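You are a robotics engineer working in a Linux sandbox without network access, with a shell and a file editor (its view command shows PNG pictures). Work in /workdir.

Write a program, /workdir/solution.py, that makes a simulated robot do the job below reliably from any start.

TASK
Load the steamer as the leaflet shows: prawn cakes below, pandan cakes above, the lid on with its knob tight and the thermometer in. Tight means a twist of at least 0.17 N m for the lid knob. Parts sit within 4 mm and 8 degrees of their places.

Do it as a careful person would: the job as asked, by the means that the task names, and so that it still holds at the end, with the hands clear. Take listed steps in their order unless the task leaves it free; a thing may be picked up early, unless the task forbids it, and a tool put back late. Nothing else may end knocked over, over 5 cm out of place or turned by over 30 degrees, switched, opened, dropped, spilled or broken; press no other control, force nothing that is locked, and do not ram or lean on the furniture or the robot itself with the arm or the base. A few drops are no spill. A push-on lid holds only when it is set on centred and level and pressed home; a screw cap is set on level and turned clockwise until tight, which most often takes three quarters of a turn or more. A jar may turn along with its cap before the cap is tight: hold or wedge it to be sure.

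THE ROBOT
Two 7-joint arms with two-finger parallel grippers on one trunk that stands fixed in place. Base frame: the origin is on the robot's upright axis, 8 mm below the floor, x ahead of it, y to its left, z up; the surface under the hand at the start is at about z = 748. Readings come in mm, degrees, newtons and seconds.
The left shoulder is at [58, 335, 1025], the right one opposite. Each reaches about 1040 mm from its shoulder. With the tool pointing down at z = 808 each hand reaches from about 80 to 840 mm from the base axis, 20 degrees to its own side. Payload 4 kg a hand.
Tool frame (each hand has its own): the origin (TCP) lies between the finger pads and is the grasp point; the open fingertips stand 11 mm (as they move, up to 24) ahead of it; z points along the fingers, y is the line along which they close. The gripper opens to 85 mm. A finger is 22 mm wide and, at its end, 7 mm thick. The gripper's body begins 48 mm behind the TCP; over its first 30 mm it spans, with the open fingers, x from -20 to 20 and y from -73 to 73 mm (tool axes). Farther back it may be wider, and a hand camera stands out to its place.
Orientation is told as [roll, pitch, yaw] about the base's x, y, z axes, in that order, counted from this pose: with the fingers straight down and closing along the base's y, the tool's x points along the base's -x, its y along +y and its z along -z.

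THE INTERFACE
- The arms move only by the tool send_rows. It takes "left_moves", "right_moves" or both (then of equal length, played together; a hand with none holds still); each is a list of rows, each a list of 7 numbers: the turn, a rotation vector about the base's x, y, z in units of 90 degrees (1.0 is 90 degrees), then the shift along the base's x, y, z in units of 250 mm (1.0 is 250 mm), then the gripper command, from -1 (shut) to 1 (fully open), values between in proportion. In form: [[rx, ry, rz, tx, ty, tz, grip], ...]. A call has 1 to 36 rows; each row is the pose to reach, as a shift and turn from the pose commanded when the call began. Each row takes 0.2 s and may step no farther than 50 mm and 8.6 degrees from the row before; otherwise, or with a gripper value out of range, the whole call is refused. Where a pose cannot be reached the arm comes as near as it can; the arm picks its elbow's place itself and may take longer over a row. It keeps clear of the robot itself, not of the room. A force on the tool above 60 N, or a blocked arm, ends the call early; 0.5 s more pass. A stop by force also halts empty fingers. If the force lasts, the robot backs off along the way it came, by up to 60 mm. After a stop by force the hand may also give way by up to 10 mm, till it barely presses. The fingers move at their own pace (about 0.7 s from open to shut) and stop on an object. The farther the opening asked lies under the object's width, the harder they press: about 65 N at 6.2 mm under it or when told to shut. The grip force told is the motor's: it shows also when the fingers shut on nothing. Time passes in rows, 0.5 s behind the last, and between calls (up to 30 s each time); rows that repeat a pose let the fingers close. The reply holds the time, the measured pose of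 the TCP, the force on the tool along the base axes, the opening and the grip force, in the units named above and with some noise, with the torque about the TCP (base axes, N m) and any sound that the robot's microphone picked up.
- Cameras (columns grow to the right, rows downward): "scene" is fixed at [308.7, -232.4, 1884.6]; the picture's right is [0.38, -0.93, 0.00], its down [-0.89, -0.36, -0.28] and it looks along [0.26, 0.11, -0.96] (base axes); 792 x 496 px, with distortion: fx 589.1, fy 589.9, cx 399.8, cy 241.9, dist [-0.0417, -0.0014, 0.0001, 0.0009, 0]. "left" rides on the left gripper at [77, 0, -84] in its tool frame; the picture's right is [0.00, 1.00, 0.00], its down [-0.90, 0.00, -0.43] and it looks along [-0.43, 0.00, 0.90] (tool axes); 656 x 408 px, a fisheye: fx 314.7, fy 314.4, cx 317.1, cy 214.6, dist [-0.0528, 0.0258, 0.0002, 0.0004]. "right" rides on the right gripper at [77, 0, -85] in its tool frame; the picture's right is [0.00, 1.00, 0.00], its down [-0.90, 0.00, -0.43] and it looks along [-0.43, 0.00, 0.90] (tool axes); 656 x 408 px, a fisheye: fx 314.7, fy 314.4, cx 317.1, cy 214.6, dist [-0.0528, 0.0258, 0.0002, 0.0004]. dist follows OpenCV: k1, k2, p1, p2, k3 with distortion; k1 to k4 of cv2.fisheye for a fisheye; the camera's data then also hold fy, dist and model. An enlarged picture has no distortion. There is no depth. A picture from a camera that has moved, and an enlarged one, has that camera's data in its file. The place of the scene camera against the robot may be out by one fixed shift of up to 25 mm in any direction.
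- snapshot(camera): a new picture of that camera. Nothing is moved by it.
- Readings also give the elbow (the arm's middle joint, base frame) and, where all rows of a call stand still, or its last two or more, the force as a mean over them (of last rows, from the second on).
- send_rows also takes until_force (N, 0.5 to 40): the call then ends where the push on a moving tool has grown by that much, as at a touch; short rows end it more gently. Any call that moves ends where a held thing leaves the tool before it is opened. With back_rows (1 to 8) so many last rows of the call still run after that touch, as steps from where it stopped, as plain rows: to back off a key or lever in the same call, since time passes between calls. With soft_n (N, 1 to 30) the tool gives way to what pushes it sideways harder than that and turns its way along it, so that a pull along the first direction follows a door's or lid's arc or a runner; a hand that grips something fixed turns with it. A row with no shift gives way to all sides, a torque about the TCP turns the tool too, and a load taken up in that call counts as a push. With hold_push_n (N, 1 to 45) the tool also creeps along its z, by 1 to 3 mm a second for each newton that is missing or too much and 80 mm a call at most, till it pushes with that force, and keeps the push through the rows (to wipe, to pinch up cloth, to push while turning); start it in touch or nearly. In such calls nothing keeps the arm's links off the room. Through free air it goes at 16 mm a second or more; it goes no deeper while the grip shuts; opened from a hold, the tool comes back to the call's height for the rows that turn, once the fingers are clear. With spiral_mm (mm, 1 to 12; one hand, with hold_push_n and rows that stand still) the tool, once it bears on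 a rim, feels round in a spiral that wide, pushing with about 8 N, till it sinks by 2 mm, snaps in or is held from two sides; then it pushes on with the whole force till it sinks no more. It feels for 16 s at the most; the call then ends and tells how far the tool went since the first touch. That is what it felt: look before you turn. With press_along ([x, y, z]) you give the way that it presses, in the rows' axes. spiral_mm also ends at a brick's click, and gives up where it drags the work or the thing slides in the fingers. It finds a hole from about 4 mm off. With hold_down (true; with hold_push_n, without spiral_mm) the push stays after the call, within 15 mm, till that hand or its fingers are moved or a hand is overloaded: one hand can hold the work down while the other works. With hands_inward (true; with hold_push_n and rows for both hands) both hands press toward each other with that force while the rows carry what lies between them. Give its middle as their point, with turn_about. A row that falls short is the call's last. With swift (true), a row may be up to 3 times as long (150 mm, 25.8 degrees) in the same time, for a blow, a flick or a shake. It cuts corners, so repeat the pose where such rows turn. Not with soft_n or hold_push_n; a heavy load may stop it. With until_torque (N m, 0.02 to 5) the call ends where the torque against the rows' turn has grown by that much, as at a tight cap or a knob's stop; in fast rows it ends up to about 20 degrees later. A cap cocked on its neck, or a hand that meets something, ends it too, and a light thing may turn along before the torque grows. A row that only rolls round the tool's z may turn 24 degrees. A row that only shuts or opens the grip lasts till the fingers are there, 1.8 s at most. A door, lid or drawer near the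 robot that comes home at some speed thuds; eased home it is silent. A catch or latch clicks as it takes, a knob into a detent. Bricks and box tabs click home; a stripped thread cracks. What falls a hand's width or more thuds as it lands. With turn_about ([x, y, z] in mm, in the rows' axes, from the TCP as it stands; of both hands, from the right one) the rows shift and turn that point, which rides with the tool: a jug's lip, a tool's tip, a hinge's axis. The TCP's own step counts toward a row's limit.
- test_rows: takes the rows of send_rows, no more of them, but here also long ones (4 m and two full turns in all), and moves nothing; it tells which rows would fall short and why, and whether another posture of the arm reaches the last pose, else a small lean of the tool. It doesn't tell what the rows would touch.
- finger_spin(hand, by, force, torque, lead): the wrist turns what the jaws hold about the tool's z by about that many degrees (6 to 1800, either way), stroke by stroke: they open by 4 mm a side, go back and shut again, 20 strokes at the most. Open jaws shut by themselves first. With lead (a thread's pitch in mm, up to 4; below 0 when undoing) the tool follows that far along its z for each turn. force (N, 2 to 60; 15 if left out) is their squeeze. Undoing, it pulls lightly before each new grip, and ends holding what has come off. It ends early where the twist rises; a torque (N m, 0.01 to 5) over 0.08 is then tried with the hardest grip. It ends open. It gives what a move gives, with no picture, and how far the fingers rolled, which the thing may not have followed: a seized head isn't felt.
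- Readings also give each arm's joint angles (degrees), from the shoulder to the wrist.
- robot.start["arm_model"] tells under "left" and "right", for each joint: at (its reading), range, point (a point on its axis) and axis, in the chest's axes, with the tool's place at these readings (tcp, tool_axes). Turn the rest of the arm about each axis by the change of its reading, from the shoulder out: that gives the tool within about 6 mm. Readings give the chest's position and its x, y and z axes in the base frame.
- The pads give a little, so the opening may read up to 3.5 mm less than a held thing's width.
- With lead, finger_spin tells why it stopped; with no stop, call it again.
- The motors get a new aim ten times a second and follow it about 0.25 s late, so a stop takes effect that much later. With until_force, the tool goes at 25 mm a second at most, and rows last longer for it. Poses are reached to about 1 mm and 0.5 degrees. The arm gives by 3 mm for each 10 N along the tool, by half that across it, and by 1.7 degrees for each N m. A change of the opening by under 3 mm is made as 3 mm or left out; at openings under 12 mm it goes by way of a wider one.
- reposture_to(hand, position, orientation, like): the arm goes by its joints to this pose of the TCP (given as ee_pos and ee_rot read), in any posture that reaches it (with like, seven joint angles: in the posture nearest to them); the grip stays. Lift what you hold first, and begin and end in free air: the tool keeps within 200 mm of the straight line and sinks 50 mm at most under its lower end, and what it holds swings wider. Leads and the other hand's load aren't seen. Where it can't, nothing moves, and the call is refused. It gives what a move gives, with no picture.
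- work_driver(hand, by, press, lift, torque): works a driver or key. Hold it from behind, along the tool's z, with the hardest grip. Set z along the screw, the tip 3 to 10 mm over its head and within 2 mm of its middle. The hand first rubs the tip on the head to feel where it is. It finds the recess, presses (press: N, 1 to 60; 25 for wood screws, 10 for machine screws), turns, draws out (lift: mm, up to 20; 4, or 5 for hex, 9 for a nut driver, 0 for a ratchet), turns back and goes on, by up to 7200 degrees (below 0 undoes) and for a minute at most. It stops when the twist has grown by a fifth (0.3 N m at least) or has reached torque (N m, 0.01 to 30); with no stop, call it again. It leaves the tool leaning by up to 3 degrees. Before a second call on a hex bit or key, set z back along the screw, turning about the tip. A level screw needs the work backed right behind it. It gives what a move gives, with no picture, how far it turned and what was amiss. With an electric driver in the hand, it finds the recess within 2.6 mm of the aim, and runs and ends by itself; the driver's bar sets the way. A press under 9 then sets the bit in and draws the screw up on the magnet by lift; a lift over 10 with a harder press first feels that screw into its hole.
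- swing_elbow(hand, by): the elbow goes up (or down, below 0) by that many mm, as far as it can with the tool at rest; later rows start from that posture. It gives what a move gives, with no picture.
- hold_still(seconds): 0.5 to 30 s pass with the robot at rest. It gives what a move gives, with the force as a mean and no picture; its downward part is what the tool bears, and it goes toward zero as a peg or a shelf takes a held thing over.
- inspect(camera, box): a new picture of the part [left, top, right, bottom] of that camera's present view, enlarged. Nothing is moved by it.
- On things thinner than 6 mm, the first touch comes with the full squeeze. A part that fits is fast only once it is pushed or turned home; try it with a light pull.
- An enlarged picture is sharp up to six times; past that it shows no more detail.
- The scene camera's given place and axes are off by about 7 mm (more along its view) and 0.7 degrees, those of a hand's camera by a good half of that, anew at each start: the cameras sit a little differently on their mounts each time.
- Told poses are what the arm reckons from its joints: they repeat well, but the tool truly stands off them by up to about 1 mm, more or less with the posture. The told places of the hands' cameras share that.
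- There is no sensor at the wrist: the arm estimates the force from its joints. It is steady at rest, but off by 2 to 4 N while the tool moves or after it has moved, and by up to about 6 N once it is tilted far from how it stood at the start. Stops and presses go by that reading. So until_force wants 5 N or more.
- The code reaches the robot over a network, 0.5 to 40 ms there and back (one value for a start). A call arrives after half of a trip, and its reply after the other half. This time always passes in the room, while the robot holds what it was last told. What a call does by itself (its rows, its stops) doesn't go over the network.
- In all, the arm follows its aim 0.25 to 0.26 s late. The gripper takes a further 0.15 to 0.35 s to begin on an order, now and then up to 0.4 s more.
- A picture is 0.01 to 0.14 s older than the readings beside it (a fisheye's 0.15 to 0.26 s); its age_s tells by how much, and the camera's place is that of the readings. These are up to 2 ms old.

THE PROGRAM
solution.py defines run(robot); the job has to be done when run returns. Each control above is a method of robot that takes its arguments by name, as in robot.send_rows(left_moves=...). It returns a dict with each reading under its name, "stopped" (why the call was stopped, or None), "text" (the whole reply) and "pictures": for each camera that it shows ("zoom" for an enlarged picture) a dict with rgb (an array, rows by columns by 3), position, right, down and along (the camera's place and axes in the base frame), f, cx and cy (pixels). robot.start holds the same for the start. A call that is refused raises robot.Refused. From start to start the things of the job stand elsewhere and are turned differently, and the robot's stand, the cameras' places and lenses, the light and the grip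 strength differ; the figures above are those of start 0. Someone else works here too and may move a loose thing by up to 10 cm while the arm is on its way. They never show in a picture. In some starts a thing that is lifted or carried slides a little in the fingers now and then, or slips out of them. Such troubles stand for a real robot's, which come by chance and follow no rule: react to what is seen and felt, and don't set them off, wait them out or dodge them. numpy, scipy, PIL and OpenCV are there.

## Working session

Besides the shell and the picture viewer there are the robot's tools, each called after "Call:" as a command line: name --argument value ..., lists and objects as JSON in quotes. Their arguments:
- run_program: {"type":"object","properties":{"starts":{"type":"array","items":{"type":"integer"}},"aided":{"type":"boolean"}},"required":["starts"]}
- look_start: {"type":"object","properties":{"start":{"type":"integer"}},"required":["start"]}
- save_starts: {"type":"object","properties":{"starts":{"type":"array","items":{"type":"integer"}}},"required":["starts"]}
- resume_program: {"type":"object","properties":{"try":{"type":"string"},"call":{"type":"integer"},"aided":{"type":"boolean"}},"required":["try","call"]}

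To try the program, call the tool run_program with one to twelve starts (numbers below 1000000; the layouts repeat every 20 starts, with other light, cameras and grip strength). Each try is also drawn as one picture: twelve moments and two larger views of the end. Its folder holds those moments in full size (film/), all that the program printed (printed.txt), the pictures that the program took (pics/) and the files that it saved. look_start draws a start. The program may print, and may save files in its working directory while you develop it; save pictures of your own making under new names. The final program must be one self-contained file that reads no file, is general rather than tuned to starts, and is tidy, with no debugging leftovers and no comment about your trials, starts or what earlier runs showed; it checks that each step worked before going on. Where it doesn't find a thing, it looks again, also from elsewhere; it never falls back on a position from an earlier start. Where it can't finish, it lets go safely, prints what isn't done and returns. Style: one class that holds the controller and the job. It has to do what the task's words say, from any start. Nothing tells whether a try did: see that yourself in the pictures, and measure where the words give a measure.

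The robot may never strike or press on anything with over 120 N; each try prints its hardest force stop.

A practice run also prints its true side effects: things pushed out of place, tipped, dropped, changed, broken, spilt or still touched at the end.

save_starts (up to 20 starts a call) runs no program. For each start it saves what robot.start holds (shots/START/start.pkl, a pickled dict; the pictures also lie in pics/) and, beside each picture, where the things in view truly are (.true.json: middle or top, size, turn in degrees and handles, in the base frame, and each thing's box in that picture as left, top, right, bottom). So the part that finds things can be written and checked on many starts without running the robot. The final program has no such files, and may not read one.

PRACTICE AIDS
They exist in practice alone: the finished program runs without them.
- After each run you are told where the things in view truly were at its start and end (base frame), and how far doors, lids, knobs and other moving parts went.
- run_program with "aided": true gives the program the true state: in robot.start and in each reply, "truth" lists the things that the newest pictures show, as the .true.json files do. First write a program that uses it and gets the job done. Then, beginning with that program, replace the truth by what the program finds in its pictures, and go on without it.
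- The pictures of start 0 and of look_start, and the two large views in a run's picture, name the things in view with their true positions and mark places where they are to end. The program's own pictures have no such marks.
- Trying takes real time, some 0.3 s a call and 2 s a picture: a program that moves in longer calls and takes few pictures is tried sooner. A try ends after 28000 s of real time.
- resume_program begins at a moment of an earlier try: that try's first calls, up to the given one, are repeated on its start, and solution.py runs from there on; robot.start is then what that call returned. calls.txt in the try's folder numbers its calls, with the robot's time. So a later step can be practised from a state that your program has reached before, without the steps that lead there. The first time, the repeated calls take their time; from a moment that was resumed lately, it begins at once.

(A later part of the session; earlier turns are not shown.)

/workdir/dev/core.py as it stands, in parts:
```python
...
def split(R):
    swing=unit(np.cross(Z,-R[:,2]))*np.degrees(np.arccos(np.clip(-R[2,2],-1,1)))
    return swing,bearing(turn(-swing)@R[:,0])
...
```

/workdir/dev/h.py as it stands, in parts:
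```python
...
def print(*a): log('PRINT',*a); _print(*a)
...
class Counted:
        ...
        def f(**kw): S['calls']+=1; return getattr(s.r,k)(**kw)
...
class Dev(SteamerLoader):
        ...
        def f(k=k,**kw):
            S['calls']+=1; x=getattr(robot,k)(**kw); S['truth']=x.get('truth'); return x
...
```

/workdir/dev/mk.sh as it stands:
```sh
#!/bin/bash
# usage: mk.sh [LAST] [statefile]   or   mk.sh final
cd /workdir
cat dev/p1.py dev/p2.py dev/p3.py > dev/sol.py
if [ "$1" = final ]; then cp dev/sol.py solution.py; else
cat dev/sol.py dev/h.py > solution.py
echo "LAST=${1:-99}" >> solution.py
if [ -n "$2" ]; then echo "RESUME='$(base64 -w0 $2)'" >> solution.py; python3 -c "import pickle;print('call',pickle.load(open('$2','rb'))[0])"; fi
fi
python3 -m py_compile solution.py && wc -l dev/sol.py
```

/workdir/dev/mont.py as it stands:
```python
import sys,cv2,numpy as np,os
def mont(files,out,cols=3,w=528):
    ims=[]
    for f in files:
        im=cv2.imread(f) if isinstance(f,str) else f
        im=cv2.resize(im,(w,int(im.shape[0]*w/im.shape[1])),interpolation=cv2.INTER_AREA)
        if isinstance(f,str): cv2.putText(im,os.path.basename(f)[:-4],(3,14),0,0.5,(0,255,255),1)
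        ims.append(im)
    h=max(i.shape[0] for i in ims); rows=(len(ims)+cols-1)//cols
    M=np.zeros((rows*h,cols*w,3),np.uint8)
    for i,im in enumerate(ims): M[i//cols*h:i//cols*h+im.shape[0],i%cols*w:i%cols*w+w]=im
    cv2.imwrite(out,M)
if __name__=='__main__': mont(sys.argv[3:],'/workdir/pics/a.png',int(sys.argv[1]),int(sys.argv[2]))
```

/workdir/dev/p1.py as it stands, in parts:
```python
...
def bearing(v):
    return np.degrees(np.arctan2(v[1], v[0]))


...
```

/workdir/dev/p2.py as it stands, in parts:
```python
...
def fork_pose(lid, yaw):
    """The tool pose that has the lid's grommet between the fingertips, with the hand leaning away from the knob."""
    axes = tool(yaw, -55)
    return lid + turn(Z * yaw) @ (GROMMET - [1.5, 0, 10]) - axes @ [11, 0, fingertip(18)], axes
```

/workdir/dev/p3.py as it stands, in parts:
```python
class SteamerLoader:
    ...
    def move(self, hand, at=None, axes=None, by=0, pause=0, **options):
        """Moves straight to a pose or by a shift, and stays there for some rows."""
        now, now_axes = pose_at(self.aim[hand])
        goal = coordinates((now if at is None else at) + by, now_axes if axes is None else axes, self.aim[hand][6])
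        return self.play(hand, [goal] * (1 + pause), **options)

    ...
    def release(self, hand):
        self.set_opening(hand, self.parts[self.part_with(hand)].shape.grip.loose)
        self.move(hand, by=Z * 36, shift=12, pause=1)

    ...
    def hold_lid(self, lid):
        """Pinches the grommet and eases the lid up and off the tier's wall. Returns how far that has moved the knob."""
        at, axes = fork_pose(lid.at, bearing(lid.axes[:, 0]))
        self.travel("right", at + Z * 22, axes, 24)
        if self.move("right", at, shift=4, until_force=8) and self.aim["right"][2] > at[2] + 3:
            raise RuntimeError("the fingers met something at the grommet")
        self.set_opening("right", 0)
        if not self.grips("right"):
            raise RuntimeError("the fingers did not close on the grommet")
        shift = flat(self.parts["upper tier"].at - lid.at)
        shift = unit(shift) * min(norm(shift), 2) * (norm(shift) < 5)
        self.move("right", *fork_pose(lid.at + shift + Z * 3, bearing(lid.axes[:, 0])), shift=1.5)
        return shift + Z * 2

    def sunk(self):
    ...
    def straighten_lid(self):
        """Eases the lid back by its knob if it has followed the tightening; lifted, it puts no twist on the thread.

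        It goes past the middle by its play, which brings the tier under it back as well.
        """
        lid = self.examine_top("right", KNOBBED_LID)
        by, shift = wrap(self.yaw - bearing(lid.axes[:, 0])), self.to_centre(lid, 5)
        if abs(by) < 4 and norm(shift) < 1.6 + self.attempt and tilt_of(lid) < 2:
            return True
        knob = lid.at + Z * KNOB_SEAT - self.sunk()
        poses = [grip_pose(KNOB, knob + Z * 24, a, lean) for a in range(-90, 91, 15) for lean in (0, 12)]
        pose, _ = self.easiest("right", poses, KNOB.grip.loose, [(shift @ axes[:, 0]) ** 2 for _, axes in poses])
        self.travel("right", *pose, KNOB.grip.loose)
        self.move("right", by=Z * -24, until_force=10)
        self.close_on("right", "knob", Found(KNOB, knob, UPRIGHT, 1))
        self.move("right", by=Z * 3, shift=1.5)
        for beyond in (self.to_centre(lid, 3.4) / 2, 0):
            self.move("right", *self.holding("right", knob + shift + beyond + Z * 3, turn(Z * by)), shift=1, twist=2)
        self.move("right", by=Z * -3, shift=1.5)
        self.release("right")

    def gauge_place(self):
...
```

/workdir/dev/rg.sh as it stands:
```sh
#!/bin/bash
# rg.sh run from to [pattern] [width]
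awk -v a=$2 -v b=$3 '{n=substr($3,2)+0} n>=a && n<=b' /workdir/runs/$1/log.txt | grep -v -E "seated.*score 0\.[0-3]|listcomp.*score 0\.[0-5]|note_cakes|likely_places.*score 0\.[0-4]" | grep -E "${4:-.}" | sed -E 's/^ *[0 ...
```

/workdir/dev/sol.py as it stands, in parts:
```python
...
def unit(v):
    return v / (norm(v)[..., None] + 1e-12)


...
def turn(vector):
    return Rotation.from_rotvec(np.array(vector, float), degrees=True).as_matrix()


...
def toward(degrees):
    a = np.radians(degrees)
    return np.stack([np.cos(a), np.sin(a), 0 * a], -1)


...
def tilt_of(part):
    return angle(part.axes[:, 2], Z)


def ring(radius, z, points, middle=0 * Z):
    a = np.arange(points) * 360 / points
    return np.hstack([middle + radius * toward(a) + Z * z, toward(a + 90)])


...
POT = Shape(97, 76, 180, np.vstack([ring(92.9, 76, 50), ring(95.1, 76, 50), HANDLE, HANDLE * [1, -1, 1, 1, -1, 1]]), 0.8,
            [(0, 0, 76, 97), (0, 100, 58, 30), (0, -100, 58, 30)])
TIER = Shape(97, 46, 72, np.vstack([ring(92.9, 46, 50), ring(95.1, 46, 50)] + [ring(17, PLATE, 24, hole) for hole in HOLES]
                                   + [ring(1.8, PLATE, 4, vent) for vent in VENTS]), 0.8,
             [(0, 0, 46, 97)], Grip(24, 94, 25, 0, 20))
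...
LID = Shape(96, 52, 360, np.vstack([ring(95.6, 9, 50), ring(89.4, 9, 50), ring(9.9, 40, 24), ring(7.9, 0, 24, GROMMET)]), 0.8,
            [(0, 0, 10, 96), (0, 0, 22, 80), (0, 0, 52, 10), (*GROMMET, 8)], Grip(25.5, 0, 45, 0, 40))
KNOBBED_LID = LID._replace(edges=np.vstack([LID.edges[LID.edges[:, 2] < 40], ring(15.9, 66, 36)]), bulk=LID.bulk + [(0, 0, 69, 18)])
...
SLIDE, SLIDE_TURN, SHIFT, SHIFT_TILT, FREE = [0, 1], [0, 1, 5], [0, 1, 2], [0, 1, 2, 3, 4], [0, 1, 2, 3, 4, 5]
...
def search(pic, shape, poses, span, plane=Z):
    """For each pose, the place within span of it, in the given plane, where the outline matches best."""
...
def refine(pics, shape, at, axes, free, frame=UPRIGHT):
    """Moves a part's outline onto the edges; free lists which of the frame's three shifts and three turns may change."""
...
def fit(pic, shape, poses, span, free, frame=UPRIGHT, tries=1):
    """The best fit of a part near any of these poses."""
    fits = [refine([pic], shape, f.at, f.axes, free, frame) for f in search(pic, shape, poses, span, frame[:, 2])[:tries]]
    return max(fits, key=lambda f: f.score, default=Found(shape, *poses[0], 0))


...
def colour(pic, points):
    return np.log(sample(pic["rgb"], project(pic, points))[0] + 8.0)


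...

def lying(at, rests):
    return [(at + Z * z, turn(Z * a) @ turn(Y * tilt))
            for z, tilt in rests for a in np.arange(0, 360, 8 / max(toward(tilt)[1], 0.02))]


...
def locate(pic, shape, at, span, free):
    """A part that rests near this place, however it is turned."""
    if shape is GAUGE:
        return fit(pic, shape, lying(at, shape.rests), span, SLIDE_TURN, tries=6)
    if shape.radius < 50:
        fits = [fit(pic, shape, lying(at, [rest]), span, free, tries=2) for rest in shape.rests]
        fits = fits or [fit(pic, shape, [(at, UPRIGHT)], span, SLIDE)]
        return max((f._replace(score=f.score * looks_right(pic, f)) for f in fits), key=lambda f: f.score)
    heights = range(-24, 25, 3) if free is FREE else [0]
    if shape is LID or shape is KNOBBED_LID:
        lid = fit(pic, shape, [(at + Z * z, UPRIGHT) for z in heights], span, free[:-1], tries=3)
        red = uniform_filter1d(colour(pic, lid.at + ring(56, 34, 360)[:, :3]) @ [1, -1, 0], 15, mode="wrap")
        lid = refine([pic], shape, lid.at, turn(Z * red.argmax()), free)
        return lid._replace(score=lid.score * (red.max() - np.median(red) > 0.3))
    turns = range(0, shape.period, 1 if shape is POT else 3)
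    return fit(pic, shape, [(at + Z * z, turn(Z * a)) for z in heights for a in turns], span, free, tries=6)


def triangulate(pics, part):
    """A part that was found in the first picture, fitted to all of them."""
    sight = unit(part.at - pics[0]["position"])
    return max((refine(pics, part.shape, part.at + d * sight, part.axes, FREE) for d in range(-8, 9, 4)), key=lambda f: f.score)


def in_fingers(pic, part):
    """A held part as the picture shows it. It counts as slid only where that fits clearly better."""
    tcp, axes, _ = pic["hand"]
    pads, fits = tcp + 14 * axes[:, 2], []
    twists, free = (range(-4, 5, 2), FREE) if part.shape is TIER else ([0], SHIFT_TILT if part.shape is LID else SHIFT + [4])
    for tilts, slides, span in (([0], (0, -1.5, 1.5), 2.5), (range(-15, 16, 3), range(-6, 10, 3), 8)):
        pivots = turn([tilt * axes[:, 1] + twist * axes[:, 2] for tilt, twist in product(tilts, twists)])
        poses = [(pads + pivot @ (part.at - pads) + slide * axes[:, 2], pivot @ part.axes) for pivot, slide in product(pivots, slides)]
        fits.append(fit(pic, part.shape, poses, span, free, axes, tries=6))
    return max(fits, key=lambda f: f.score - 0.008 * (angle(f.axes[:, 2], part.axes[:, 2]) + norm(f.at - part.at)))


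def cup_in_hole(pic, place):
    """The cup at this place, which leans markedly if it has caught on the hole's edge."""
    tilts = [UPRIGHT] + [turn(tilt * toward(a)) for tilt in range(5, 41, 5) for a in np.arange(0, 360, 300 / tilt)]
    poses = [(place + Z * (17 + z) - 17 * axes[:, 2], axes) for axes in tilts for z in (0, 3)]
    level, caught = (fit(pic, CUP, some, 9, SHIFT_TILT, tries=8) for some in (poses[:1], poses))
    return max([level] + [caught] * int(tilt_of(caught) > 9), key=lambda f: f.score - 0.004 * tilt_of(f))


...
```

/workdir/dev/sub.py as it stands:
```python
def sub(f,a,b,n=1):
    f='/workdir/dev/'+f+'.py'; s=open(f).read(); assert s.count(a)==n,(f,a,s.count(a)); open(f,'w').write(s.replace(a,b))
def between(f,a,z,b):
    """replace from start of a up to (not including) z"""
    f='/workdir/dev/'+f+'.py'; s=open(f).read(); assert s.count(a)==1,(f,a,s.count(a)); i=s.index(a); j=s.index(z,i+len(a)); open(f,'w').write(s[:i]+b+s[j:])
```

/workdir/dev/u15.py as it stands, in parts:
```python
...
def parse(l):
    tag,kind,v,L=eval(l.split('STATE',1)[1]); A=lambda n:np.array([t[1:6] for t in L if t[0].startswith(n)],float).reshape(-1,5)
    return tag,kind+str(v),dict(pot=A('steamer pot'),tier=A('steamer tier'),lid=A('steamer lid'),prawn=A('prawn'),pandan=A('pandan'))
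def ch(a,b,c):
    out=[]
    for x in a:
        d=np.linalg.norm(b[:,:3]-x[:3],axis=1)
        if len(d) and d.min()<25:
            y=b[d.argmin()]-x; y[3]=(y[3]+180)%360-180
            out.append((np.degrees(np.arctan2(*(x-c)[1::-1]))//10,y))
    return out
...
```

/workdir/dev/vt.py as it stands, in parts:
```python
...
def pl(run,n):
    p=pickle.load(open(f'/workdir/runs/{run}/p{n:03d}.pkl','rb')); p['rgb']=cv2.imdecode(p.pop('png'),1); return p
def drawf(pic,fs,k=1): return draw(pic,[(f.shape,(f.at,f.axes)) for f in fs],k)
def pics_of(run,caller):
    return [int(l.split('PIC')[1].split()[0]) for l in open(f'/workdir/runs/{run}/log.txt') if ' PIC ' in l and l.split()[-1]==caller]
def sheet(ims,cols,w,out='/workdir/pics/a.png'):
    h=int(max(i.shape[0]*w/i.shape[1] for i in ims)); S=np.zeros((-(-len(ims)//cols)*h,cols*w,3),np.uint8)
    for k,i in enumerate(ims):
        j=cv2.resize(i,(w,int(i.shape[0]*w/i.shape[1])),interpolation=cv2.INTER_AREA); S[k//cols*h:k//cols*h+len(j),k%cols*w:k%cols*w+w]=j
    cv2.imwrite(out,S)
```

```bash
cd /workdir/dev; export OMP_NUM_THREADS=1 OPENBLAS_NUM_THREADS=1; python3 u17.py 061 | cut -c1-420; cat u15.py | head -30; grep -n "set_opening<hold_lid" ../runs/061_start402/log.txt | head -12 | cut -c1-200
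```

```text
402 #2531 close! {'The steamer is loaded.': 1}
403 #432 feel0 #735 close! {'the lower tier slipped out of the left hand': 1, 'the prawn cake 7 is not where it was': 1, 'The steamer is loaded.': 1}
404 #646 lift0 #721 close #745 close #1106 close #1953 lift1 #2237 close {'The steamer is loaded.': 1}
406 #1550 close #2739 lift0 {'stopped in row 2 (right hand): the held thing': 1, 'The steamer is loaded.': 1}
407 #592 lift2 #640 close #1178 close! #1323 close {'the lid is not where it was': 1, 'stopped in row 1 (right hand): the force on t': 1, 'The steamer is loaded.': 1}
408 #308 close #1629 lift0 #1631 drop! #2444 drop! #2710 drop! {'The steamer is loaded.': 1}
409 #1657 st! {'the pandan cake 1 slipped out of the right ha': 1, 'The steamer is loaded.': 1}
410 {'the prawn cake 5 slipped out of the left hand': 1, 'the pandan cake 2 is not where it was': 1, 'The steamer is loaded.': 1}
411 #478 lift0 #746 close! #945 close! #1072 close! #1213 lift2 #1626 lift0 #1719 st! #2260 lift0 {'stopped in row 1 (right hand): the held thing': 1, 'The steamer is loaded.': 1}
412 #493 lift1! {'The steamer is loaded.': 1}
414 #777 feel1 #965 lift0! #1023 feel1 #1110 close #1213 lift0! #1354 close {'stopped in row 1 (right hand): the force on t': 1, 'The steamer is loaded.': 1}
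417 #1393 close #1796 close #1991 close #2358 lift2 #2408 close {'the upper tier is not where it was': 1, 'The steamer is loaded.': 1}
close rm24 0/617  ro0 20!!!!!!/629
down00 ro36.1 0/47  lm0.2 0/47  lm0.3 0/47  lo44.4 0/47
down01 ro36.1 0/50  lm0.2 0/50  lm0.3 0/50  lo44.4 0/50
down10 ro36.1 0/62  lm0.2 0/62  lm0.3 0/62  lo44.4 0/62
down11 ro36.1 0/52  lm0.2 0/52  lm0.3 0/53  lo44.4 0/53
drop ro36 3!!!/413
feel0 lm0 0/97  lturn_by_feel0 1/1593  ro19 0/97
feel1 lm0 0/117  lturn_by_feel0 0/1913  ro19 2/117
free0 lo0 0/65  lo30 0/42  lo44 0/42  lm0 0/59  lm30 0/42  lm44 0/42  lm48 0/65
free1 lo0 0/68  lo30 0/14  lo44 0/14  lm0 0/66  lm30 0/14  lm44 0/14  lm48 0/68
free2 lo0 0/81  lo30 0/28  lo44 0/28  lm0 0/77  lm30 0/28  lm44 0/28  lm48 0/81
lift0 rm0.1 8!!/214
lift1 rm0.1 2!/199  rm0.2 0/199
lift2 rm0.1 3/214  rm0.2 0/214
st rm48.1 0/107  rm48.2 0/107  ro30.3 0/107  rm30.4 0/107  rm30.5 0/107  rm30.6 0/107  rm30.7 2!!/107  ro48.8 0/107  rrelease48.9 0/107
import sys,glob,collections,numpy as np
def parse(l):
    tag,kind,v,L=eval(l.split('STATE',1)[1]); A=lambda n:np.array([t[1:6] for t in L if t[0].startswith(n)],float).reshape(-1,5)
    return tag,kind+str(v),dict(pot=A('steamer pot'),tier=A('steamer tier'),lid=A('steamer lid'),prawn=A('prawn'),pandan=A('pandan'))
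def ch(a,b,c):
    out=[]
    for x in a:
        d=np.linalg.norm(b[:,:3]-x[:3],axis=1)
        if len(d) and d.min()<25:
            y=b[d.argmin()]-x; y[3]=(y[3]+180)%360-180
            out.append((np.degrees(np.arctan2(*(x-c)[1::-1]))//10,y))
    return out
f=lambda o:' '.join('%d:(%s)'%(a*10,','.join('%d'%v for v in y)) for a,y in sorted(o,key=lambda t:t[0]) if abs(y).max()>1.5)
for D in sorted(sum((glob.glob('/workdir/runs/'+a+'*') for a in sys.argv[1:]),[])):
    prev=None
    for l in open(D+'/log.txt'):
        if ' STATE ' in l:
            tag,kind,d=parse(l)
            if prev and len(d['pot']) and max([0,*prev['pandan'][:,4]])<3:
                c={k:ch(prev[k],d[k],d['pot'][0]) for k in d}
                if any(abs(y[3])>2.5 or abs(y[4])>2 for k in('prawn','pandan') for a,y in c[k]):
                    g=lambda y:','.join('%d'%v for v in y)
                    print(D[-3:],l.split()[2],kind,tag,'lid',g(c['lid'][0][1]),'t2',g(c['tier'][-1][1][[0,1,3]]),'| up',f(c['pandan']),'| low',f(c['prawn']))
            prev=d
```

```bash
cd /workdir/dev; export OMP_NUM_THREADS=1 OPENBLAS_NUM_THREADS=1; cat > u18.py <<'E'
import sys,re; a=sys.argv[1:]; sys.argv=sys.argv[:1]
from u15 import *
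np.set_printoptions(precision=1,suppress=True,linewidth=200)
rows=[]
for D in sorted(sum((glob.glob('/workdir/runs/'+x+'*') for x in a),[])):
    prev=None; last=None; R=[]
    for l in open(D+'/log.txt'):
        if ' r play' in l or ' r move<' in l: last=l
        if ' STATE ' in l:
            tag,kind,d=parse(l)
            if not(len(d['pot']) and len(d['lid']) and len(d['tier'])==2): continue
            if prev and kind=='close' and tag=='rset_opening0' and prev['lid'][0,4]<4:
                for k in('prawn','pandan'): prev[k]=prev[k][prev[k][:,4]<2]
                c={k:ch(prev[k],d[k],d['pot'][0]) for k in d}
                Y=[y for k in('prawn','pandan') for _,y in c[k]]
                tilt=any(abs(y[4])>4 for y in Y); ev=tilt or any(abs(y[3])>2.5 for y in Y) or abs(c['tier'][-1][1][3])>1.5
                T=lambda d:d['tier'][d['tier'][:,2].argmax()]
                e=np.array(re.search(r' e \[(.*?)\]',last)[1].split(),float)
                R.append([int(D[-3:]),ev,tilt,*(prev['lid'][0]-T(prev))[:2],*(d['lid'][0]-T(d))[:2],*(d['lid'][0]-prev['lid'][0]),*e])
            prev=d
    R=np.array(R); rows.append(R); print(D[-3:],len(R),R[:,1].sum(),'mean move',R[:,7:12].mean(0),'sd',R[:,7:12].std(0),'e',R[:,12:].mean(0))
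R=np.vstack(rows)
print(R[R[:,1]>0])
for name,v in(('pre',np.hypot(*R[:,3:5].T)),('post',np.hypot(*R[:,5:7].T)),('move',np.hypot(*R[:,7:9].T))):
    print(name,[(round(x,1),int(R[abs(v-x)<.01,1].sum()),int((abs(v-x)<.01).sum())) for x in np.unique(v)])
E
python3 u18.py 061
```

```text
402 46 1.0 mean move [ 0.4 -0.   0.   0.2  0. ] sd [0.7 0.3 0.  0.6 0. ] e [-0.1 -0.  -0.1]
403 49 1.0 mean move [-0.6  0.   0.  -0.3  0. ] sd [0.6 0.3 0.  0.6 0. ] e [ 0.  -0.   0.1]
404 48 4.0 mean move [ 0.  -0.   0.1  0.2  0. ] sd [0.7 0.4 0.5 0.9 0.1] e [-0.   0.1 -0. ]
406 61 1.0 mean move [0.3 0.  0.  0.1 0. ] sd [0.6 0.  0.1 0.5 0.1] e [-0. -0. -0.]
407 55 3.0 mean move [0.3 0.1 0.1 0.3 0.1] sd [0.6 0.3 0.5 0.6 0.2] e [-0.   0.   0.2]
408 57 1.0 mean move [-0.3  0.   0.  -0.2  0. ] sd [0.6 0.2 0.  0.4 0. ] e [-0.  0. -0.]
409 61 0.0 mean move [0.1 0.  0.  0.1 0. ] sd [0.5 0.3 0.1 0.4 0.1] e [ 0.   0.1 -0. ]
410 60 0.0 mean move [0.2 0.1 0.  0.1 0. ] sd [0.5 0.2 0.  0.3 0. ] e [ 0.  0. -0.]
411 43 3.0 mean move [-0.   0.   0.  -0.1  0. ] sd [0.7 0.2 0.2 0.7 0.2] e [-0. -0.  0.]
412 42 0.0 mean move [0.5 0.  0.  0.6 0. ] sd [0.5 0.3 0.  0.5 0. ] e [-0.3  0.  -0. ]
414 52 2.0 mean move [0.1 0.  0.  0.  0. ] sd [0.7 0.3 0.  0.7 0. ] e [-0.  -0.   0.3]
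417 55 4.0 mean move [ 0.4 -0.   0.   0.1  0. ] sd [0.8 0.4 0.  0.9 0. ] e [ 0.   0.1 -0.1]
[[402.    1.    1.    1.   -1.   -1.   -2.   -2.    0.    0.    2.    0.   -0.4   0.1  -1.4]
 [403.    1.    1.   -1.    1.   -1.    1.   -3.    0.    0.    2.    0.   -0.   -0.6  -0.3]
 [404.    1.    0.   -2.    0.    0.   -1.   -2.   -1.    1.    3.    0.   -1.   -0.4  -1. ]
 [404.    1.    0.    2.    0.   -1.   -1.    0.    1.    1.    0.    0.    0.6   0.2  -0.6]
 [404.    1.    0.    1.    0.    0.   -2.   -2.   -2.    3.    5.    1.    1.3  -0.2   3. ]
 [404.    1.    0.    0.   -1.    0.   -2.    1.   -1.    1.   -1.    0.   -0.6   0.7   0.4]
 [406.    1.    0.   -1.    0.    0.   -2.    1.    0.    1.   -1.    1.    0.1  -0.6  -0.1]
 [407.    1.    0.    0.   -1.    0.    0.   -2.    1.    1.    2.    1.    0.1   0.7   1. ]
 [407.    1.    1.    1.   -1.    1.   -2.   -1.    1.    3.    1.    1.   -0.9   1.3   2.2]
 [407.    1.    0.    1.    0.   -1.    2.   -1.    0.    2.    1.    1.    0.2   0.2   1. ]
 [408.    1.    0.   -1.    2.   -2.   -1.   -1.   -1.    0.    0.    0.   -0.3   0.4  -0.2]
 [411.    1.    1.   -1.    1.    1.   -1.    0.    0.    0.   -1.    0.   -0.6  -0.1  -0.4]
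 [411.    1.    1.    0.    0.    1.   -1.    3.   -1.    0.   -4.    0.   -0.6  -0.3  -0.8]
 [411.    1.    1.    1.   -1.    1.    1.    0.    0.    0.    0.    0.    0.    0.2  -0.9]
 [414.    1.    0.   -1.   -1.   -1.   -1.    3.    0.    0.   -4.    0.   -0.8  -0.1   0.7]
 [414.    1.    0.   -1.    1.   -2.   -1.    0.   -1.    0.    0.    0.   -0.3   0.    0.5]
 [417.    1.    0.    1.    0.   -1.   -2.   -2.   -1.    0.    3.    0.    0.   -0.3  -0.6]
 [417.    1.    0.   -2.    0.    2.    0.    4.   -2.    0.   -4.    0.   -0.5   0.3  -0.9]
 [417.    1.    0.   -1.   -1.    1.    0.    2.    0.    0.   -2.    0.   -0.5   0.2  -0.2]
 [417.    1.    0.    0.    0.    0.   -1.   -1.   -1.    0.    2.    0.   -0.1  -0.2   0. ]]
pre [(np.float64(0.0), 2, 187), (np.float64(1.0), 6, 253), (np.float64(1.4), 8, 112), (np.float64(2.0), 3, 30), (np.float64(2.2), 1, 43), (np.float64(2.8), 0, 3), (np.float64(3.0), 0, 1)]
post [(np.float64(0.0), 1, 131), (np.float64(1.0), 3, 279), (np.float64(1.4), 6, 108), (np.float64(2.0), 4, 56), (np.float64(2.2), 6, 52), (np.float64(2.8), 0, 1), (np.float64(3.0), 0, 1), (np.float64(3.2), 0, 1)]
move [(np.float64(0.0), 2, 375), (np.float64(1.0), 4, 215), (np.float64(1.4), 4, 22), (np.float64(2.0), 2, 8), (np.float64(2.2), 3, 3), (np.float64(2.8), 1, 1), (np.float64(3.0), 2, 2), (np.float64(3.2), 1, 2), (np.float64(4.5), 1, 1)]
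```

```bash
cd /workdir/dev; cp p1.py p1_v6.py; cp p2.py p2_v6.py; cp p3.py p3_v6.py; cat > ed.py <<'E'
from sub import *
sub('p3','''        self.move("right", *fork_pose(lid.at + shift + Z * 3, bearing(lid.axes[:, 0])), shift=1.5)
        return shift + Z * 2
''','''        self.move("right", at + Z * 3.5, axes)
        self.move("right", by=shift)
        return shift + Z * 2
''')
sub('p3','''        self.move("right", by=Z * -3, shift=1.5)
        self.release("right")
''','''        self.move("right", by=Z * -1.8)
        self.release("right")
''')
E
python3 ed.py; cd ..; for n in tier lid; do grep -h "locate look_closely steamer $n" runs/05[2-8]_*/log.txt | sed -E 's/.*score ([0-9.-]+).*/\1/' | sort -n | uniq -c | tr '\n' ' ' | sed -E 's/ +/ /g'; echo; done; grep -l -E "PRINT.*(tier|lid) slipped" runs/*/log.txt | tr '\n' ' '; dev/rg.sh 057_start416 52 62; grep -h -A9 "set_opening<close_on" runs/061_start409/log.txt | grep -E "straighten_lid" | head -8 | cut -c1-170
```

```text
 1 0.13 1 0.15 1 0.17 1 0.20 5 0.27 5 0.28 2 0.29 1 0.65 1 0.66 5 0.67 10 0.68 8 0.69 11 0.70 22 0.71 16 0.72 20 0.73 7 0.74 2 0.75 5 0.76 1 0.78 1 0.80 1 0.81 2 0.84 5 0.85 5 0.86 1 0.87 7 0.88 12 0.89 8 0.90 5 0.91 17 0.92 25 0.93 34 0.94 43 0.95 35 0.96 14 0.97 7 0.98 
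 2 0.00 1 0.13 4 0.69 12 0.70 18 0.71 8 0.72 1 0.75 1 0.76 1 0.77 6 0.79 12 0.80 26 0.81 40 0.82 51 0.83 57 0.84 74 0.85 103 0.86 104 0.87 65 0.88 80 0.89 103 0.90 27 0.91 10 0.92 1 0.93 1 0.95 
runs/025_start9/log.txt runs/035_start300/log.txt runs/052_start403/log.txt runs/052_start405/log.txt runs/053_start437/log.txt runs/057_start416/log.txt runs/061_start403/log.txt #52 PIC 24 left grasp
#52 fit grasp tier [658.8 268.9 732.8] yaw 57.3 tilt 0.0 score 0.90 ERR [0.8 -0.1 0.8] yaw 0.3 ttilt 0
#53 l move<grasp [678.4 360.9 810.1] h-12 l0 e [0.1 0.1 -0.3] 0.3 F [-0.6 0.7 0.8] M0.05 o 25.0 0.1 j [-1 54 4 64 -4 62 18] 
#54 l move<grasp [678.4 361 780.2] h-12 l0 e [0.1 0.2 -0.2] 0.3 F [1.2 -0.8 1.3] M-0.02 o 25.4 0.1 j [-1 57 4 65 -4 58 18] 
#55 l move<set_opening [678.2 361.2 780.1] h-12 l0 e [-0.1 0.4 -0.3] 0.2 F [1.8 -0.7 0.7] M-0.02 o 4.7 89.8 j [-1 57 4 65 -4 59 18] 
#56 l move<grasp [678.4 361.5 804.6] h-12 l0 e [0.1 0.7 0.2] 0.3 F [0.2 -1.5 -2.7] M-0.10 o 4.7 90.0 j [-1 55 4 64 -4 61 17] 
#57 l travel<carry [628.6 206.1 870.3] h-9 l0 e [21.5 65.6 -3.8] 1.3 F [0.9 0.1 -1.2] M0.02 o 0.0 72.9 j [14 46 5 71 -4 64 -1] stopped in row 9 (left hand): the held thin
#57 PRINT Setback: the lower tier slipped out of the left hand
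#57 TRACE ['persist', 'stack', 'carry', 'travel', 'play', 'play'] the lower tier slipped out of the left hand
#58 l move<set_opening [628.6 206.3 870] h-9 l0 e [0 0.2 -0.3] 0.1 F [0.2 0 -0.7] M0.03 o 8.2 0.3 j [14 46 5 71 -4 64 -1] 
#59 l move<let_go [628.3 206.4 900.8] h-9 l0 e [-0.3 0.3 0.5] 0.1 F [-0.8 -1 0.2] M0.00 o 8.2 0.0 j [14 44 5 69 -4 68 -1] 
#59 TRACE ['persist', 'stack', 'carry', 'travel', 'play', 'play'] the lower tier slipped out of the left hand
#60 r move<set_opening [519.9 -363.4 972.7] h0 l0 e [-0.1 0.1 -0.1] 0.3 F [0.9 -0.5 1.1] M0.01 o 85.0 0.1 j [1 24 8 90 -4 66 8] 
#61 r move<let_go [520.1 -363.4 1003.2] h0 l0 e [0.1 0.1 0.4] 0.4 F [0.5 -1.1 -0.3] M-0.29 o 85.0 0.2 j [1 23 8 86 -3 71 8] 
#62 r travel<park [519.6 -363.2 972.7] h0 l0 e [-0.4 -0.1 -0.1] 0.3 F [-0.9 -1.2 0.1] M0.16 o 85.0 0.1 j [1 24 8 90 -4 66 8] 
```

```bash
cd /workdir; dev/rg.sh 061_start409 1640 1664 "move<|play" 130; dev/rg.sh 061_start411 1704 1724 "move<|play" 130; for r in 025_start9 035_start300 052_start403 052_start405 053_start437 061_start403; do grep -B2 -E "PRINT.*(tier|lid) slipped" runs/$r/log.txt | sed -E 's/ +/ /g' | cut -c1-100; done
```

```text
#1640 r play<unwind [519.8 -220.6 1110.4] h0 l0 e [-0.2 -0.6 0.4] 0.2 F [-0.5 -0.9 -0.1] M0.02 o 36.0 0.1 j [18 22 7 67 -2 91 -11]
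#1642 r play<travel [579 -82.2 1060.9] h26 l25 e [0.2 -0.4 0.1] 0.3 F [-1.6 -2.1 1.4] M0.03 o 85.2 0.0 j [24 20 -1 85 0 51 1] 
#1644 r play<travel [607.8 -66.7 978.7] h90 l0 e [-0.4 -0.4 -0.2] 0.3 F [-0.3 -0.7 0.9] M0.15 o 48.5 0.0 j [20 46 -14 51 10 84 59]
#1646 r play<move [608.2 -66.9 954] h90 l0 e [0 -0.6 -0.9] 0.4 F [-0.5 -0.2 0.9] M0.11 o 48.5 0.0 j [20 46 -14 54 10 80 59] 
#1648 r play<move [607.9 -66.8 955.4] h90 l0 e [-0.3 -0.5 0.5] 0.4 F [0.2 -0.4 1] M0.10 o 34.5 47.1 j [20 46 -14 54 10 81 59] 
#1650 r play<move [608 -66.8 956.9] h90 l0 e [-0.2 -0.5 -1] 0.4 F [0.7 -0.7 -0.5] M0.08 o 34.5 47.5 j [20 46 -14 54 10 81 59] 
#1652 r play<move [604.5 -68 958.4] h90 l0 e [0.6 -0.5 0] 0.1 F [0.6 -0.6 -0.9] M-0.02 o 34.5 47.2 j [20 46 -14 55 10 80 59] 
#1654 r play<move [604.7 -67.9 957.9] h90 l0 e [-0.6 -0.6 -0.5] 0.0 F [0.3 -0.9 -0.7] M0.00 o 34.5 46.5 j [20 46 -14 55 10 81 59] 
#1656 r play<move [604.7 -67.7 955.5] h90 l0 e [-0.6 -0.4 0.1] 0.1 F [-0.2 0 -1] M0.01 o 34.8 46.6 j [20 46 -14 55 10 80 59] 
#1658 r play<move [605.4 -67.9 955.2] h90 l0 e [0.1 -0.6 -0.2] 0.5 F [-1 0.9 0.3] M0.01 o 48.5 0.1 j [20 46 -14 55 10 81 59] 
#1660 r play<move [605.4 -67.6 991.6] h90 l0 e [0.1 -0.3 0.2] 0.4 F [0.4 -0.2 0.1] M-0.05 o 48.5 0.0 j [20 45 -14 49 10 87 60] 
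#1662 r play<travel [579 -81.1 1061.2] h26 l25 e [-0.4 -0.7 0.4] 0.5 F [-1.4 -1.6 0] M0.06 o 85.2 0.1 j [24 20 -2 85 0 51 0] 
#1664 r play<travel [577 -81.7 1060.8] h26 l25 e [-0.1 -0.4 0] 0.5 F [-1 -1 0.4] M-0.01 o 85.2 0.0 j [24 20 -2 85 0 50 0] 
#1704 r play<travel [470.2 16 1063.4] h-23 l25 e [-0.2 0.1 0.1] 0.4 F [2.7 0.9 2.9] M-0.17 o 85.2 0.0 j [56 26 4 76 23 74 -80] 
#1706 r play<travel [500.2 1.7 981.9] h45 l0 e [-0.3 -0.3 0.5] 0.2 F [-0.5 1.5 1.1] M0.17 o 48.5 0.0 j [29 37 -16 67 10 77 1] 
#1708 r play<move [500 2.1 957.6] h45 l0 e [-0.5 0.1 0.2] 0.3 F [-1.5 0.2 -0.2] M0.31 o 48.5 0.0 j [29 38 -16 70 10 73 1] 
#1710 r play<move [500 2.1 957.6] h45 l0 e [-0.5 0.1 0.2] 0.3 F [-1.6 0.2 -0.2] M0.32 o 34.8 22.5 j [29 38 -16 70 10 73 1] 
#1712 r play<move [499.9 2.1 959.2] h45 l0 e [-0.6 0.1 -1.2] 0.4 F [-0.8 0.4 -3.1] M0.06 o 34.8 22.6 j [29 38 -16 70 10 74 1] 
#1714 r play<move [497.3 4.9 959.3] h46 l0 e [0.1 -0.3 -1.3] 0.2 F [0.4 -2.2 -4.3] M0.02 o 34.8 22.6 j [29 38 -16 70 10 74 2] 
#1716 r play<move [497.9 3.8 959.4] h46 l0 e [-0.2 -0.3 -1.2] 0.2 F [-0.9 -2.1 -3.6] M-0.02 o 34.8 22.6 j [29 38 -16 70 10 74 2] 
#1718 r play<move [498.7 3.5 959] h46 l0 e [0.6 -0.6 1.4] 0.5 F [-0.7 -2.7 -1.6] M0.16 o 34.0 22.6 j [29 38 -16 70 11 73 2] 
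#1720 r play<move [497.8 3.6 957.9] h46 l0 e [-0.3 -0.5 0.3] 0.3 F [-1.1 -1.6 0.1] M0.03 o 48.5 0.0 j [29 38 -16 70 10 73 2] 
#1722 r play<move [497.3 3.9 994] h46 l0 e [-0.8 -0.2 0.4] 0.3 F [0.9 1.7 2.6] M0.12 o 48.5 0.1 j [29 37 -16 66 10 79 2] 
#1724 r play<travel [470.5 14.3 1064] h-23 l25 e [-0.5 -0 0.7] 0.4 F [-0.4 2.4 2.8] M-0.01 o 85.2 0.0 j [56 26 5 75 22 74 -80] 
 130 145 #76 r play<move [ 691.1 -402.9 786.5] h0 l0 e [-0.3 -0.5 -0.3] 0.1 F [1.2 1.4 0.5] M0.13 o 
 131 147 #77 r play<move [ 690.7 -402.7 810.6] h-0 l0 e [-0.7 -0.3 -0.2] 0.2 F [ 0.4 -1.1 0.1] M0.05
 131 147 #77 PRINT Setback: the upper tier slipped out of the right hand
 291 275 #151 r move<set_opening [ 676.9 -354.3 796. ] h-12 l0 e [-0.2 0.5 -0.1] 0.1 F [-0.5 -0.3 2.
 292 276 #152 r move<grasp [ 676.6 -354.9 820.5] h-12 l0 e [-0.5 -0.1 0.4] 0.1 F [1.8 0.9 0.2] M0.15
 292 276 #152 PRINT Setback: the upper tier slipped out of the right hand
 550 484 #268 r move<grasp [ 378.5 -388.9 810.1] h12 l0 e [-0.2 -0.1 0.1] 0.2 F [ 1.2 0.7 -1.6] M-0.
 552 486 #269 r travel<carry [ 408.7 -259.7 868.7] h15 l1 e [ -58.5 -255.6 -87.2] 5.1 F [-0.4 0. 0.4
 552 486 #269 PRINT Setback: the lid slipped out of the right hand
--
 577 516 #287 r move<grasp [ 400.1 -309.2 810.7] h-24 l0 e [0.3 0.6 0.7] 0.2 F [ 2.4 0.4 -2.6] M0.01
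 578 517 #288 r travel<carry [ 410. -264.9 846.5] h-24 l0 e [ -57.2 -260.8 -109.9] 1.2 F [ 0. -1.5 1
 578 517 #288 PRINT Setback: the lid slipped out of the right hand
 479 419 #242 r move<grasp [ 519.3 -345.9 809.3] h24 l0 e [-0.7 -0.2 -0.3] 0.4 F [-1.7 -1.1 -6.1] M-
 480 420 #243 r travel<carry [ 528.6 -286.3 845.4] h24 l1 e [ -46.9 -331.4 -110.1] 2.2 F [-1. -0.3 -
 480 420 #243 PRINT Setback: the lid slipped out of the right hand
 135 110 #55 l move<set_opening [527.4 116.7 783.1] h-36 l0 e [0.3 0.4 0.1] 0.2 F [0.9 0.1 0.6] M0.0
 137 111 #56 l move<grasp [526.9 116.9 806.7] h-36 l0 e [-0.2 0.6 -0.3] 0.1 F [ 0.3 0.1 -0.5] M-0.04
 137 111 #56 PRINT Setback: the lower tier slipped out of the left hand
 136 146 #67 l play<move [482.4 151.9 809. ] h-36 l0 e [ 0.3 0.3 -0.3] 0.6 F [-0.5 0.9 -5.6] M-0.12 
 138 148 #68 l play<travel [422.6 -62.4 878. ] h-34 l0 e [ 4.9 17.9 -0.7] 0.2 F [-0.1 2.7 0.6] M0.07
 138 148 #68 PRINT Setback: the lower tier slipped out of the left hand
```

```bash
cd /workdir; for d in runs/05[2-8]_*; do awk '/STEP 10/{f=1} /STEP 11/{f=0} f&&/close_on/{n++} /STEP 11/{printf "%d ", n}' $d/log.txt 2>/dev/null; done; echo; cd dev; export OMP_NUM_THREADS=1 OPENBLAS_NUM_THREADS=1; cat > v6.py <<'E'
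from vt import *
r='057_start416'
print([(l.split()[2],*l.split()[-3:]) for l in open(f'/workdir/runs/{r}/log.txt') if ' PIC ' in l][24:32])
sheet([pl(r,n)['rgb'][...,::-1] for n in (25,26,27,28)],2,600)
E
python3 v6.py
```

```text
0 0 0 0 0 0 0 0 0 0 0 0 0 0 0 0 0 0 0 0 0 0 0 0 
[('#64', '25', 'left', 'look_closely'), ('#66', '26', 'left', 'sweep'), ('#68', '27', 'left', 'sweep'), ('#70', '28', 'left', 'look_closely'), ('#72', '29', 'left', 'sweep'), ('#74', '30', 'left', 'sweep'), ('#76', '31', 'left', 'sweep'), ('#78', '32', 'left', 'sweep')]
```

View /workdir/pics/a.png

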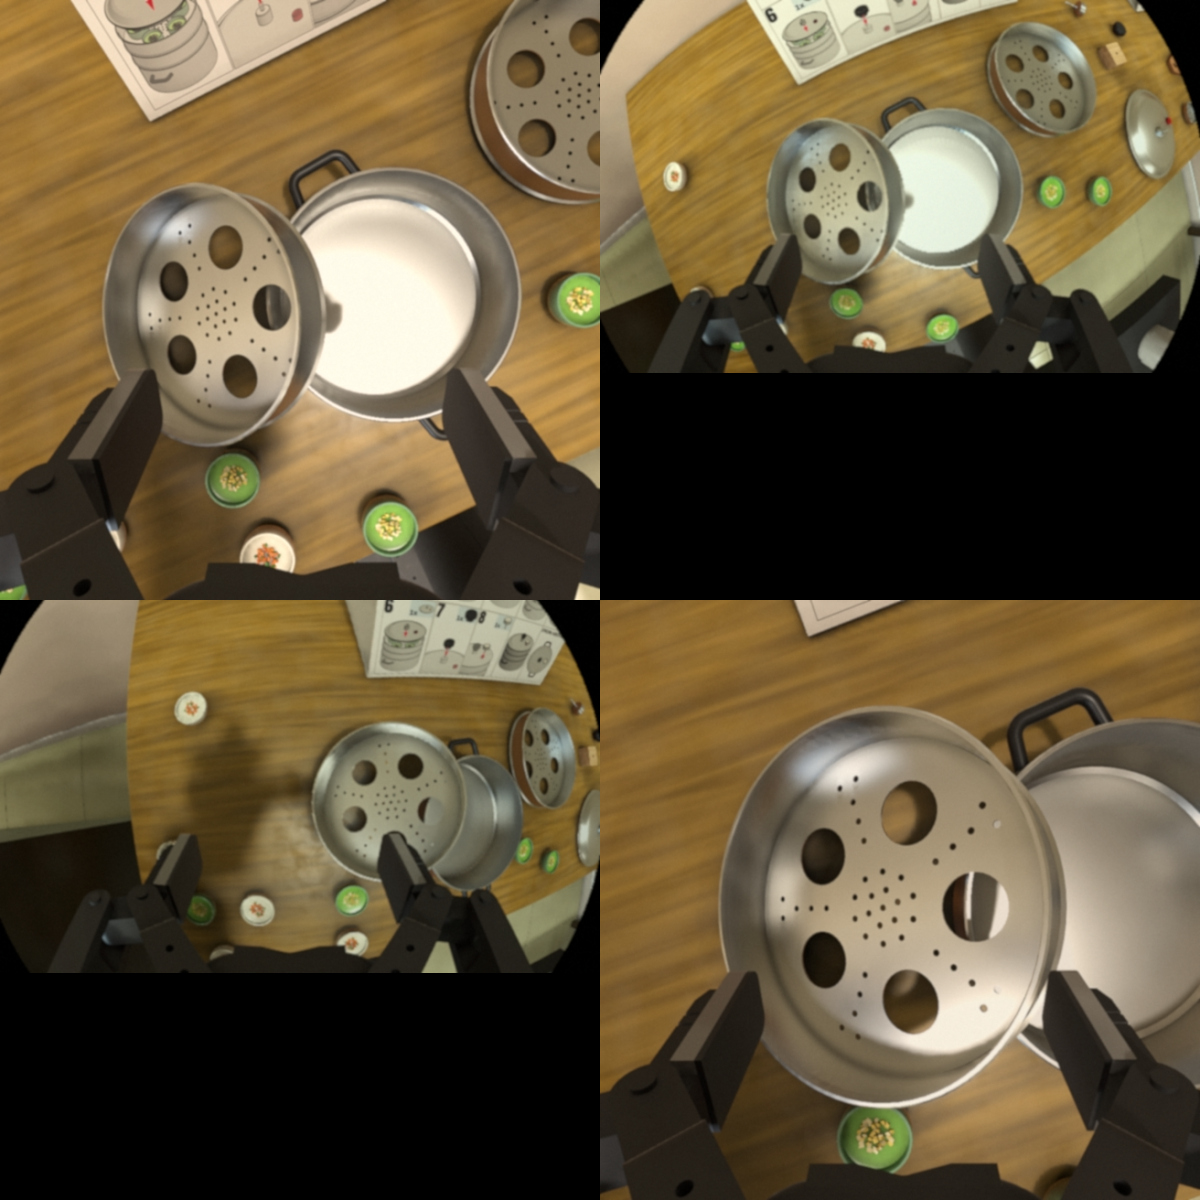

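```bash
cd /workdir/dev; export OMP_NUM_THREADS=1 OPENBLAS_NUM_THREADS=1; cat > ed.py <<'E'
from sub import *
between('p2','''    heights = range(-24, 25, 3) if free is FREE else [0]
''','def triangulate','''    heights = range(-24, 25, 3) if free is FREE else [0]
    return fit_turned(pic, shape, [(at + Z * z, UPRIGHT) for z in heights], span, free)


def fit_turned(pic, shape, poses, span, free):
    """The best fit of a large part near any of these poses, at any turn about its own axis."""
    if shape is LID or shape is KNOBBED_LID:
        lid = fit(pic, shape, poses, span, free[:-1], tries=3)
        red = colour(pic, lid.at + ring(56, 34, 360)[:, :3] @ lid.axes.T) @ [1, -1, 0]
        red = uniform_filter1d(red, 15, mode="wrap")
        lid = refine([pic], shape, lid.at, lid.axes @ turn(Z * red.argmax()), free)
        return lid._replace(score=lid.score * (red.max() - np.median(red) > 0.3))
    turns = range(0, shape.period, 1 if shape is POT else 3)
    return fit(pic, shape, [(at, axes @ turn(Z * a)) for at, axes in poses for a in turns], span, free, tries=6)


def locate_askew(pic, shape, middle, span):
    """A tier or lid that may lean any way, with its middle within span of this point. Its rim is found first."""
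    rim, to_rim = shape._replace(edges=shape.edges[:100], grain=span / 40), Z * shape.edges[0, 2]
    sight = unit(middle - pic["position"])
    poses = [(middle + d * sight - axes @ to_rim, axes) for axes in tilts(55) for d in np.linspace(-span, span, 15)]
    rims = [refine([pic], rim._replace(grain=1.6), f.at, f.axes, SHIFT_TILT) for f in search(pic, rim, poses, span)[:30]]
    return fit_turned(pic, shape, [(f.at, f.axes) for f in rims], 4, FREE)


''')
sub('p2','''def cup_in_hole(pic, place):
    """The cup at this place, which leans markedly if it has caught on the hole's edge."""
    tilts = [UPRIGHT] + [turn(tilt * toward(a)) for tilt in range(5, 41, 5) for a in np.arange(0, 360, 300 / tilt)]
    poses = [(place + Z * (17 + z) - 17 * axes[:, 2], axes) for axes in tilts for z in (0, 3)]
''','''def cup_in_hole(pic, place):
    """The cup at this place, which leans markedly if it has caught on the hole's edge."""
    poses = [(place + Z * (17 + z) - 17 * axes[:, 2], axes) for axes in tilts(40) for z in (0, 3)]
''')
sub('p2','''def lying(at, rests):''','''def tilts(most):
    return [UPRIGHT] + [turn(tilt * toward(a)) for tilt in range(5, most + 1, 5) for a in np.arange(0, 360, 300 / tilt)]


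def lying(at, rests):''')
sub('p2','''    for tilts, slides, span in (([0], (0, -1.5, 1.5), 2.5), (range(-15, 16, 3), range(-6, 10, 3), 8)):
        pivots = turn([tilt * axes[:, 1] + twist * axes[:, 2] for tilt, twist in product(tilts, twists)])''','''    for nods, slides, span in (([0], (0, -1.5, 1.5), 2.5), (range(-15, 16, 3), range(-6, 10, 3), 8)):
        pivots = turn([nod * axes[:, 1] + twist * axes[:, 2] for nod, twist in product(nods, twists)])''')
E
python3 ed.py; ./mk.sh; cat > v6.py <<'E'
from vt import *
r='057_start416'; ims=[]
for n,span in ((25,110),(26,110),(27,110),(28,30)):
    p=pl(r,n); t=time.time(); f=locate_askew(p,TIER,np.array([613,113,p['table']+90.]) if span>50 else np.array([630,190,810.]),span)
    print(n,f.at+f.axes[:,2]*23,tilt_of(f),f.score,time.time()-t,[(t['centre'],t['tilt']) for t in p['truth'] if 'tier' in t['name']]); ims.append(drawf(p,[f]))
for r in('057_start400','057_start411'):
  for n in pics_of(r,'look_closely'):
    p=pl(r,n); T=[t for t in p['truth'] if t['name']=='steamer lid' and t['tilt']>1]
    if T and len(ims)<10:
        t=time.time(); f=locate_askew(p,KNOBBED_LID,np.array(T[0]['centre'])-Z*10.,30); g=locate(p,KNOBBED_LID,np.array(T[0]['centre'])-Z*26.,25,FREE)
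        print(r,n,f.at+f.axes[:,2]*26,tilt_of(f),f.score,'| old',g.at+g.axes[:,2]*26,tilt_of(g),g.score,time.time()-t,T[0]['centre'],T[0]['tilt']); ims.append(drawf(p,[f]))
sheet(ims[:6],3,450)
E
python3 v6.py
```

```text
1477 dev/sol.py
25 [633.96 182.82 795.93] 37.4116896101569 0.19699075511257483 9.158887386322021 [([635.0, 184.0, 796.0], 30), ([696.0, -186.0, 755.0], 0)]
26 [634.77 186.44 802.37] 53.9812106753314 0.2699469638144258 5.301709890365601 [([635.0, 184.0, 796.0], 30), ([696.0, -186.0, 755.0], 0)]
27 [636.63 185.16 799.19] 29.79669821100653 0.8173813973607952 4.156602382659912 [([635.0, 184.0, 796.0], 30), ([696.0, -186.0, 755.0], 0)]
28 [634.74 184.72 797.02] 29.873926600590345 0.921044404953729 3.5178334712982178 [([635.0, 184.0, 796.0], 30), ([696.0, -186.0, 755.0], 0)]
057_start400 146 [648.89 -30.   920.34] 6.242466597865935 0.9079454676013884 | old [651.73 -30.95 920.15] 2.87400843637823 0.7948406563690563 13.388087511062622 [648.0, -29.0, 921.0] 7
057_start400 147 [648.88 -29.67 920.67] 6.185327487331343 0.9206359302086426 | old [653.56 -31.54 920.28] 1.2812152021201235 0.784473972275811 14.796806573867798 [648.0, -29.0, 921.0] 7
057_start400 148 [648.34 -28.61 919.93] 5.033344422246046 0.8947162829125203 | old [651.63 -28.97 919.26] 1.296060832599674 0.73065143998374 12.622161626815796 [647.0, -28.0, 921.0] 6
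057_start400 149 [648.32 -28.43 920.12] 5.1639873775996525 0.8958320278623955 | old [651.83 -28.73 919.51] 1.1403280733852548 0.7297432012332417 14.128285646438599 [647.0, -28.0, 921.0] 6
057_start400 150 [648.32 -28.34 920.16] 5.160064143803226 0.9000795830560158 | old [644.9  -28.54 920.45] 0.3060515645817504 0.6900349206884346 15.55385947227478 [647.0, -28.0, 921.0] 6
057_start400 152 [648.47 -28.69 920.4 ] 5.134597651116765 0.9008660216770512 | old [645.1  -28.67 921.23] 0.1818191749477306 0.6720173700859664 13.674572706222534 [647.0, -28.0, 921.0] 6
```

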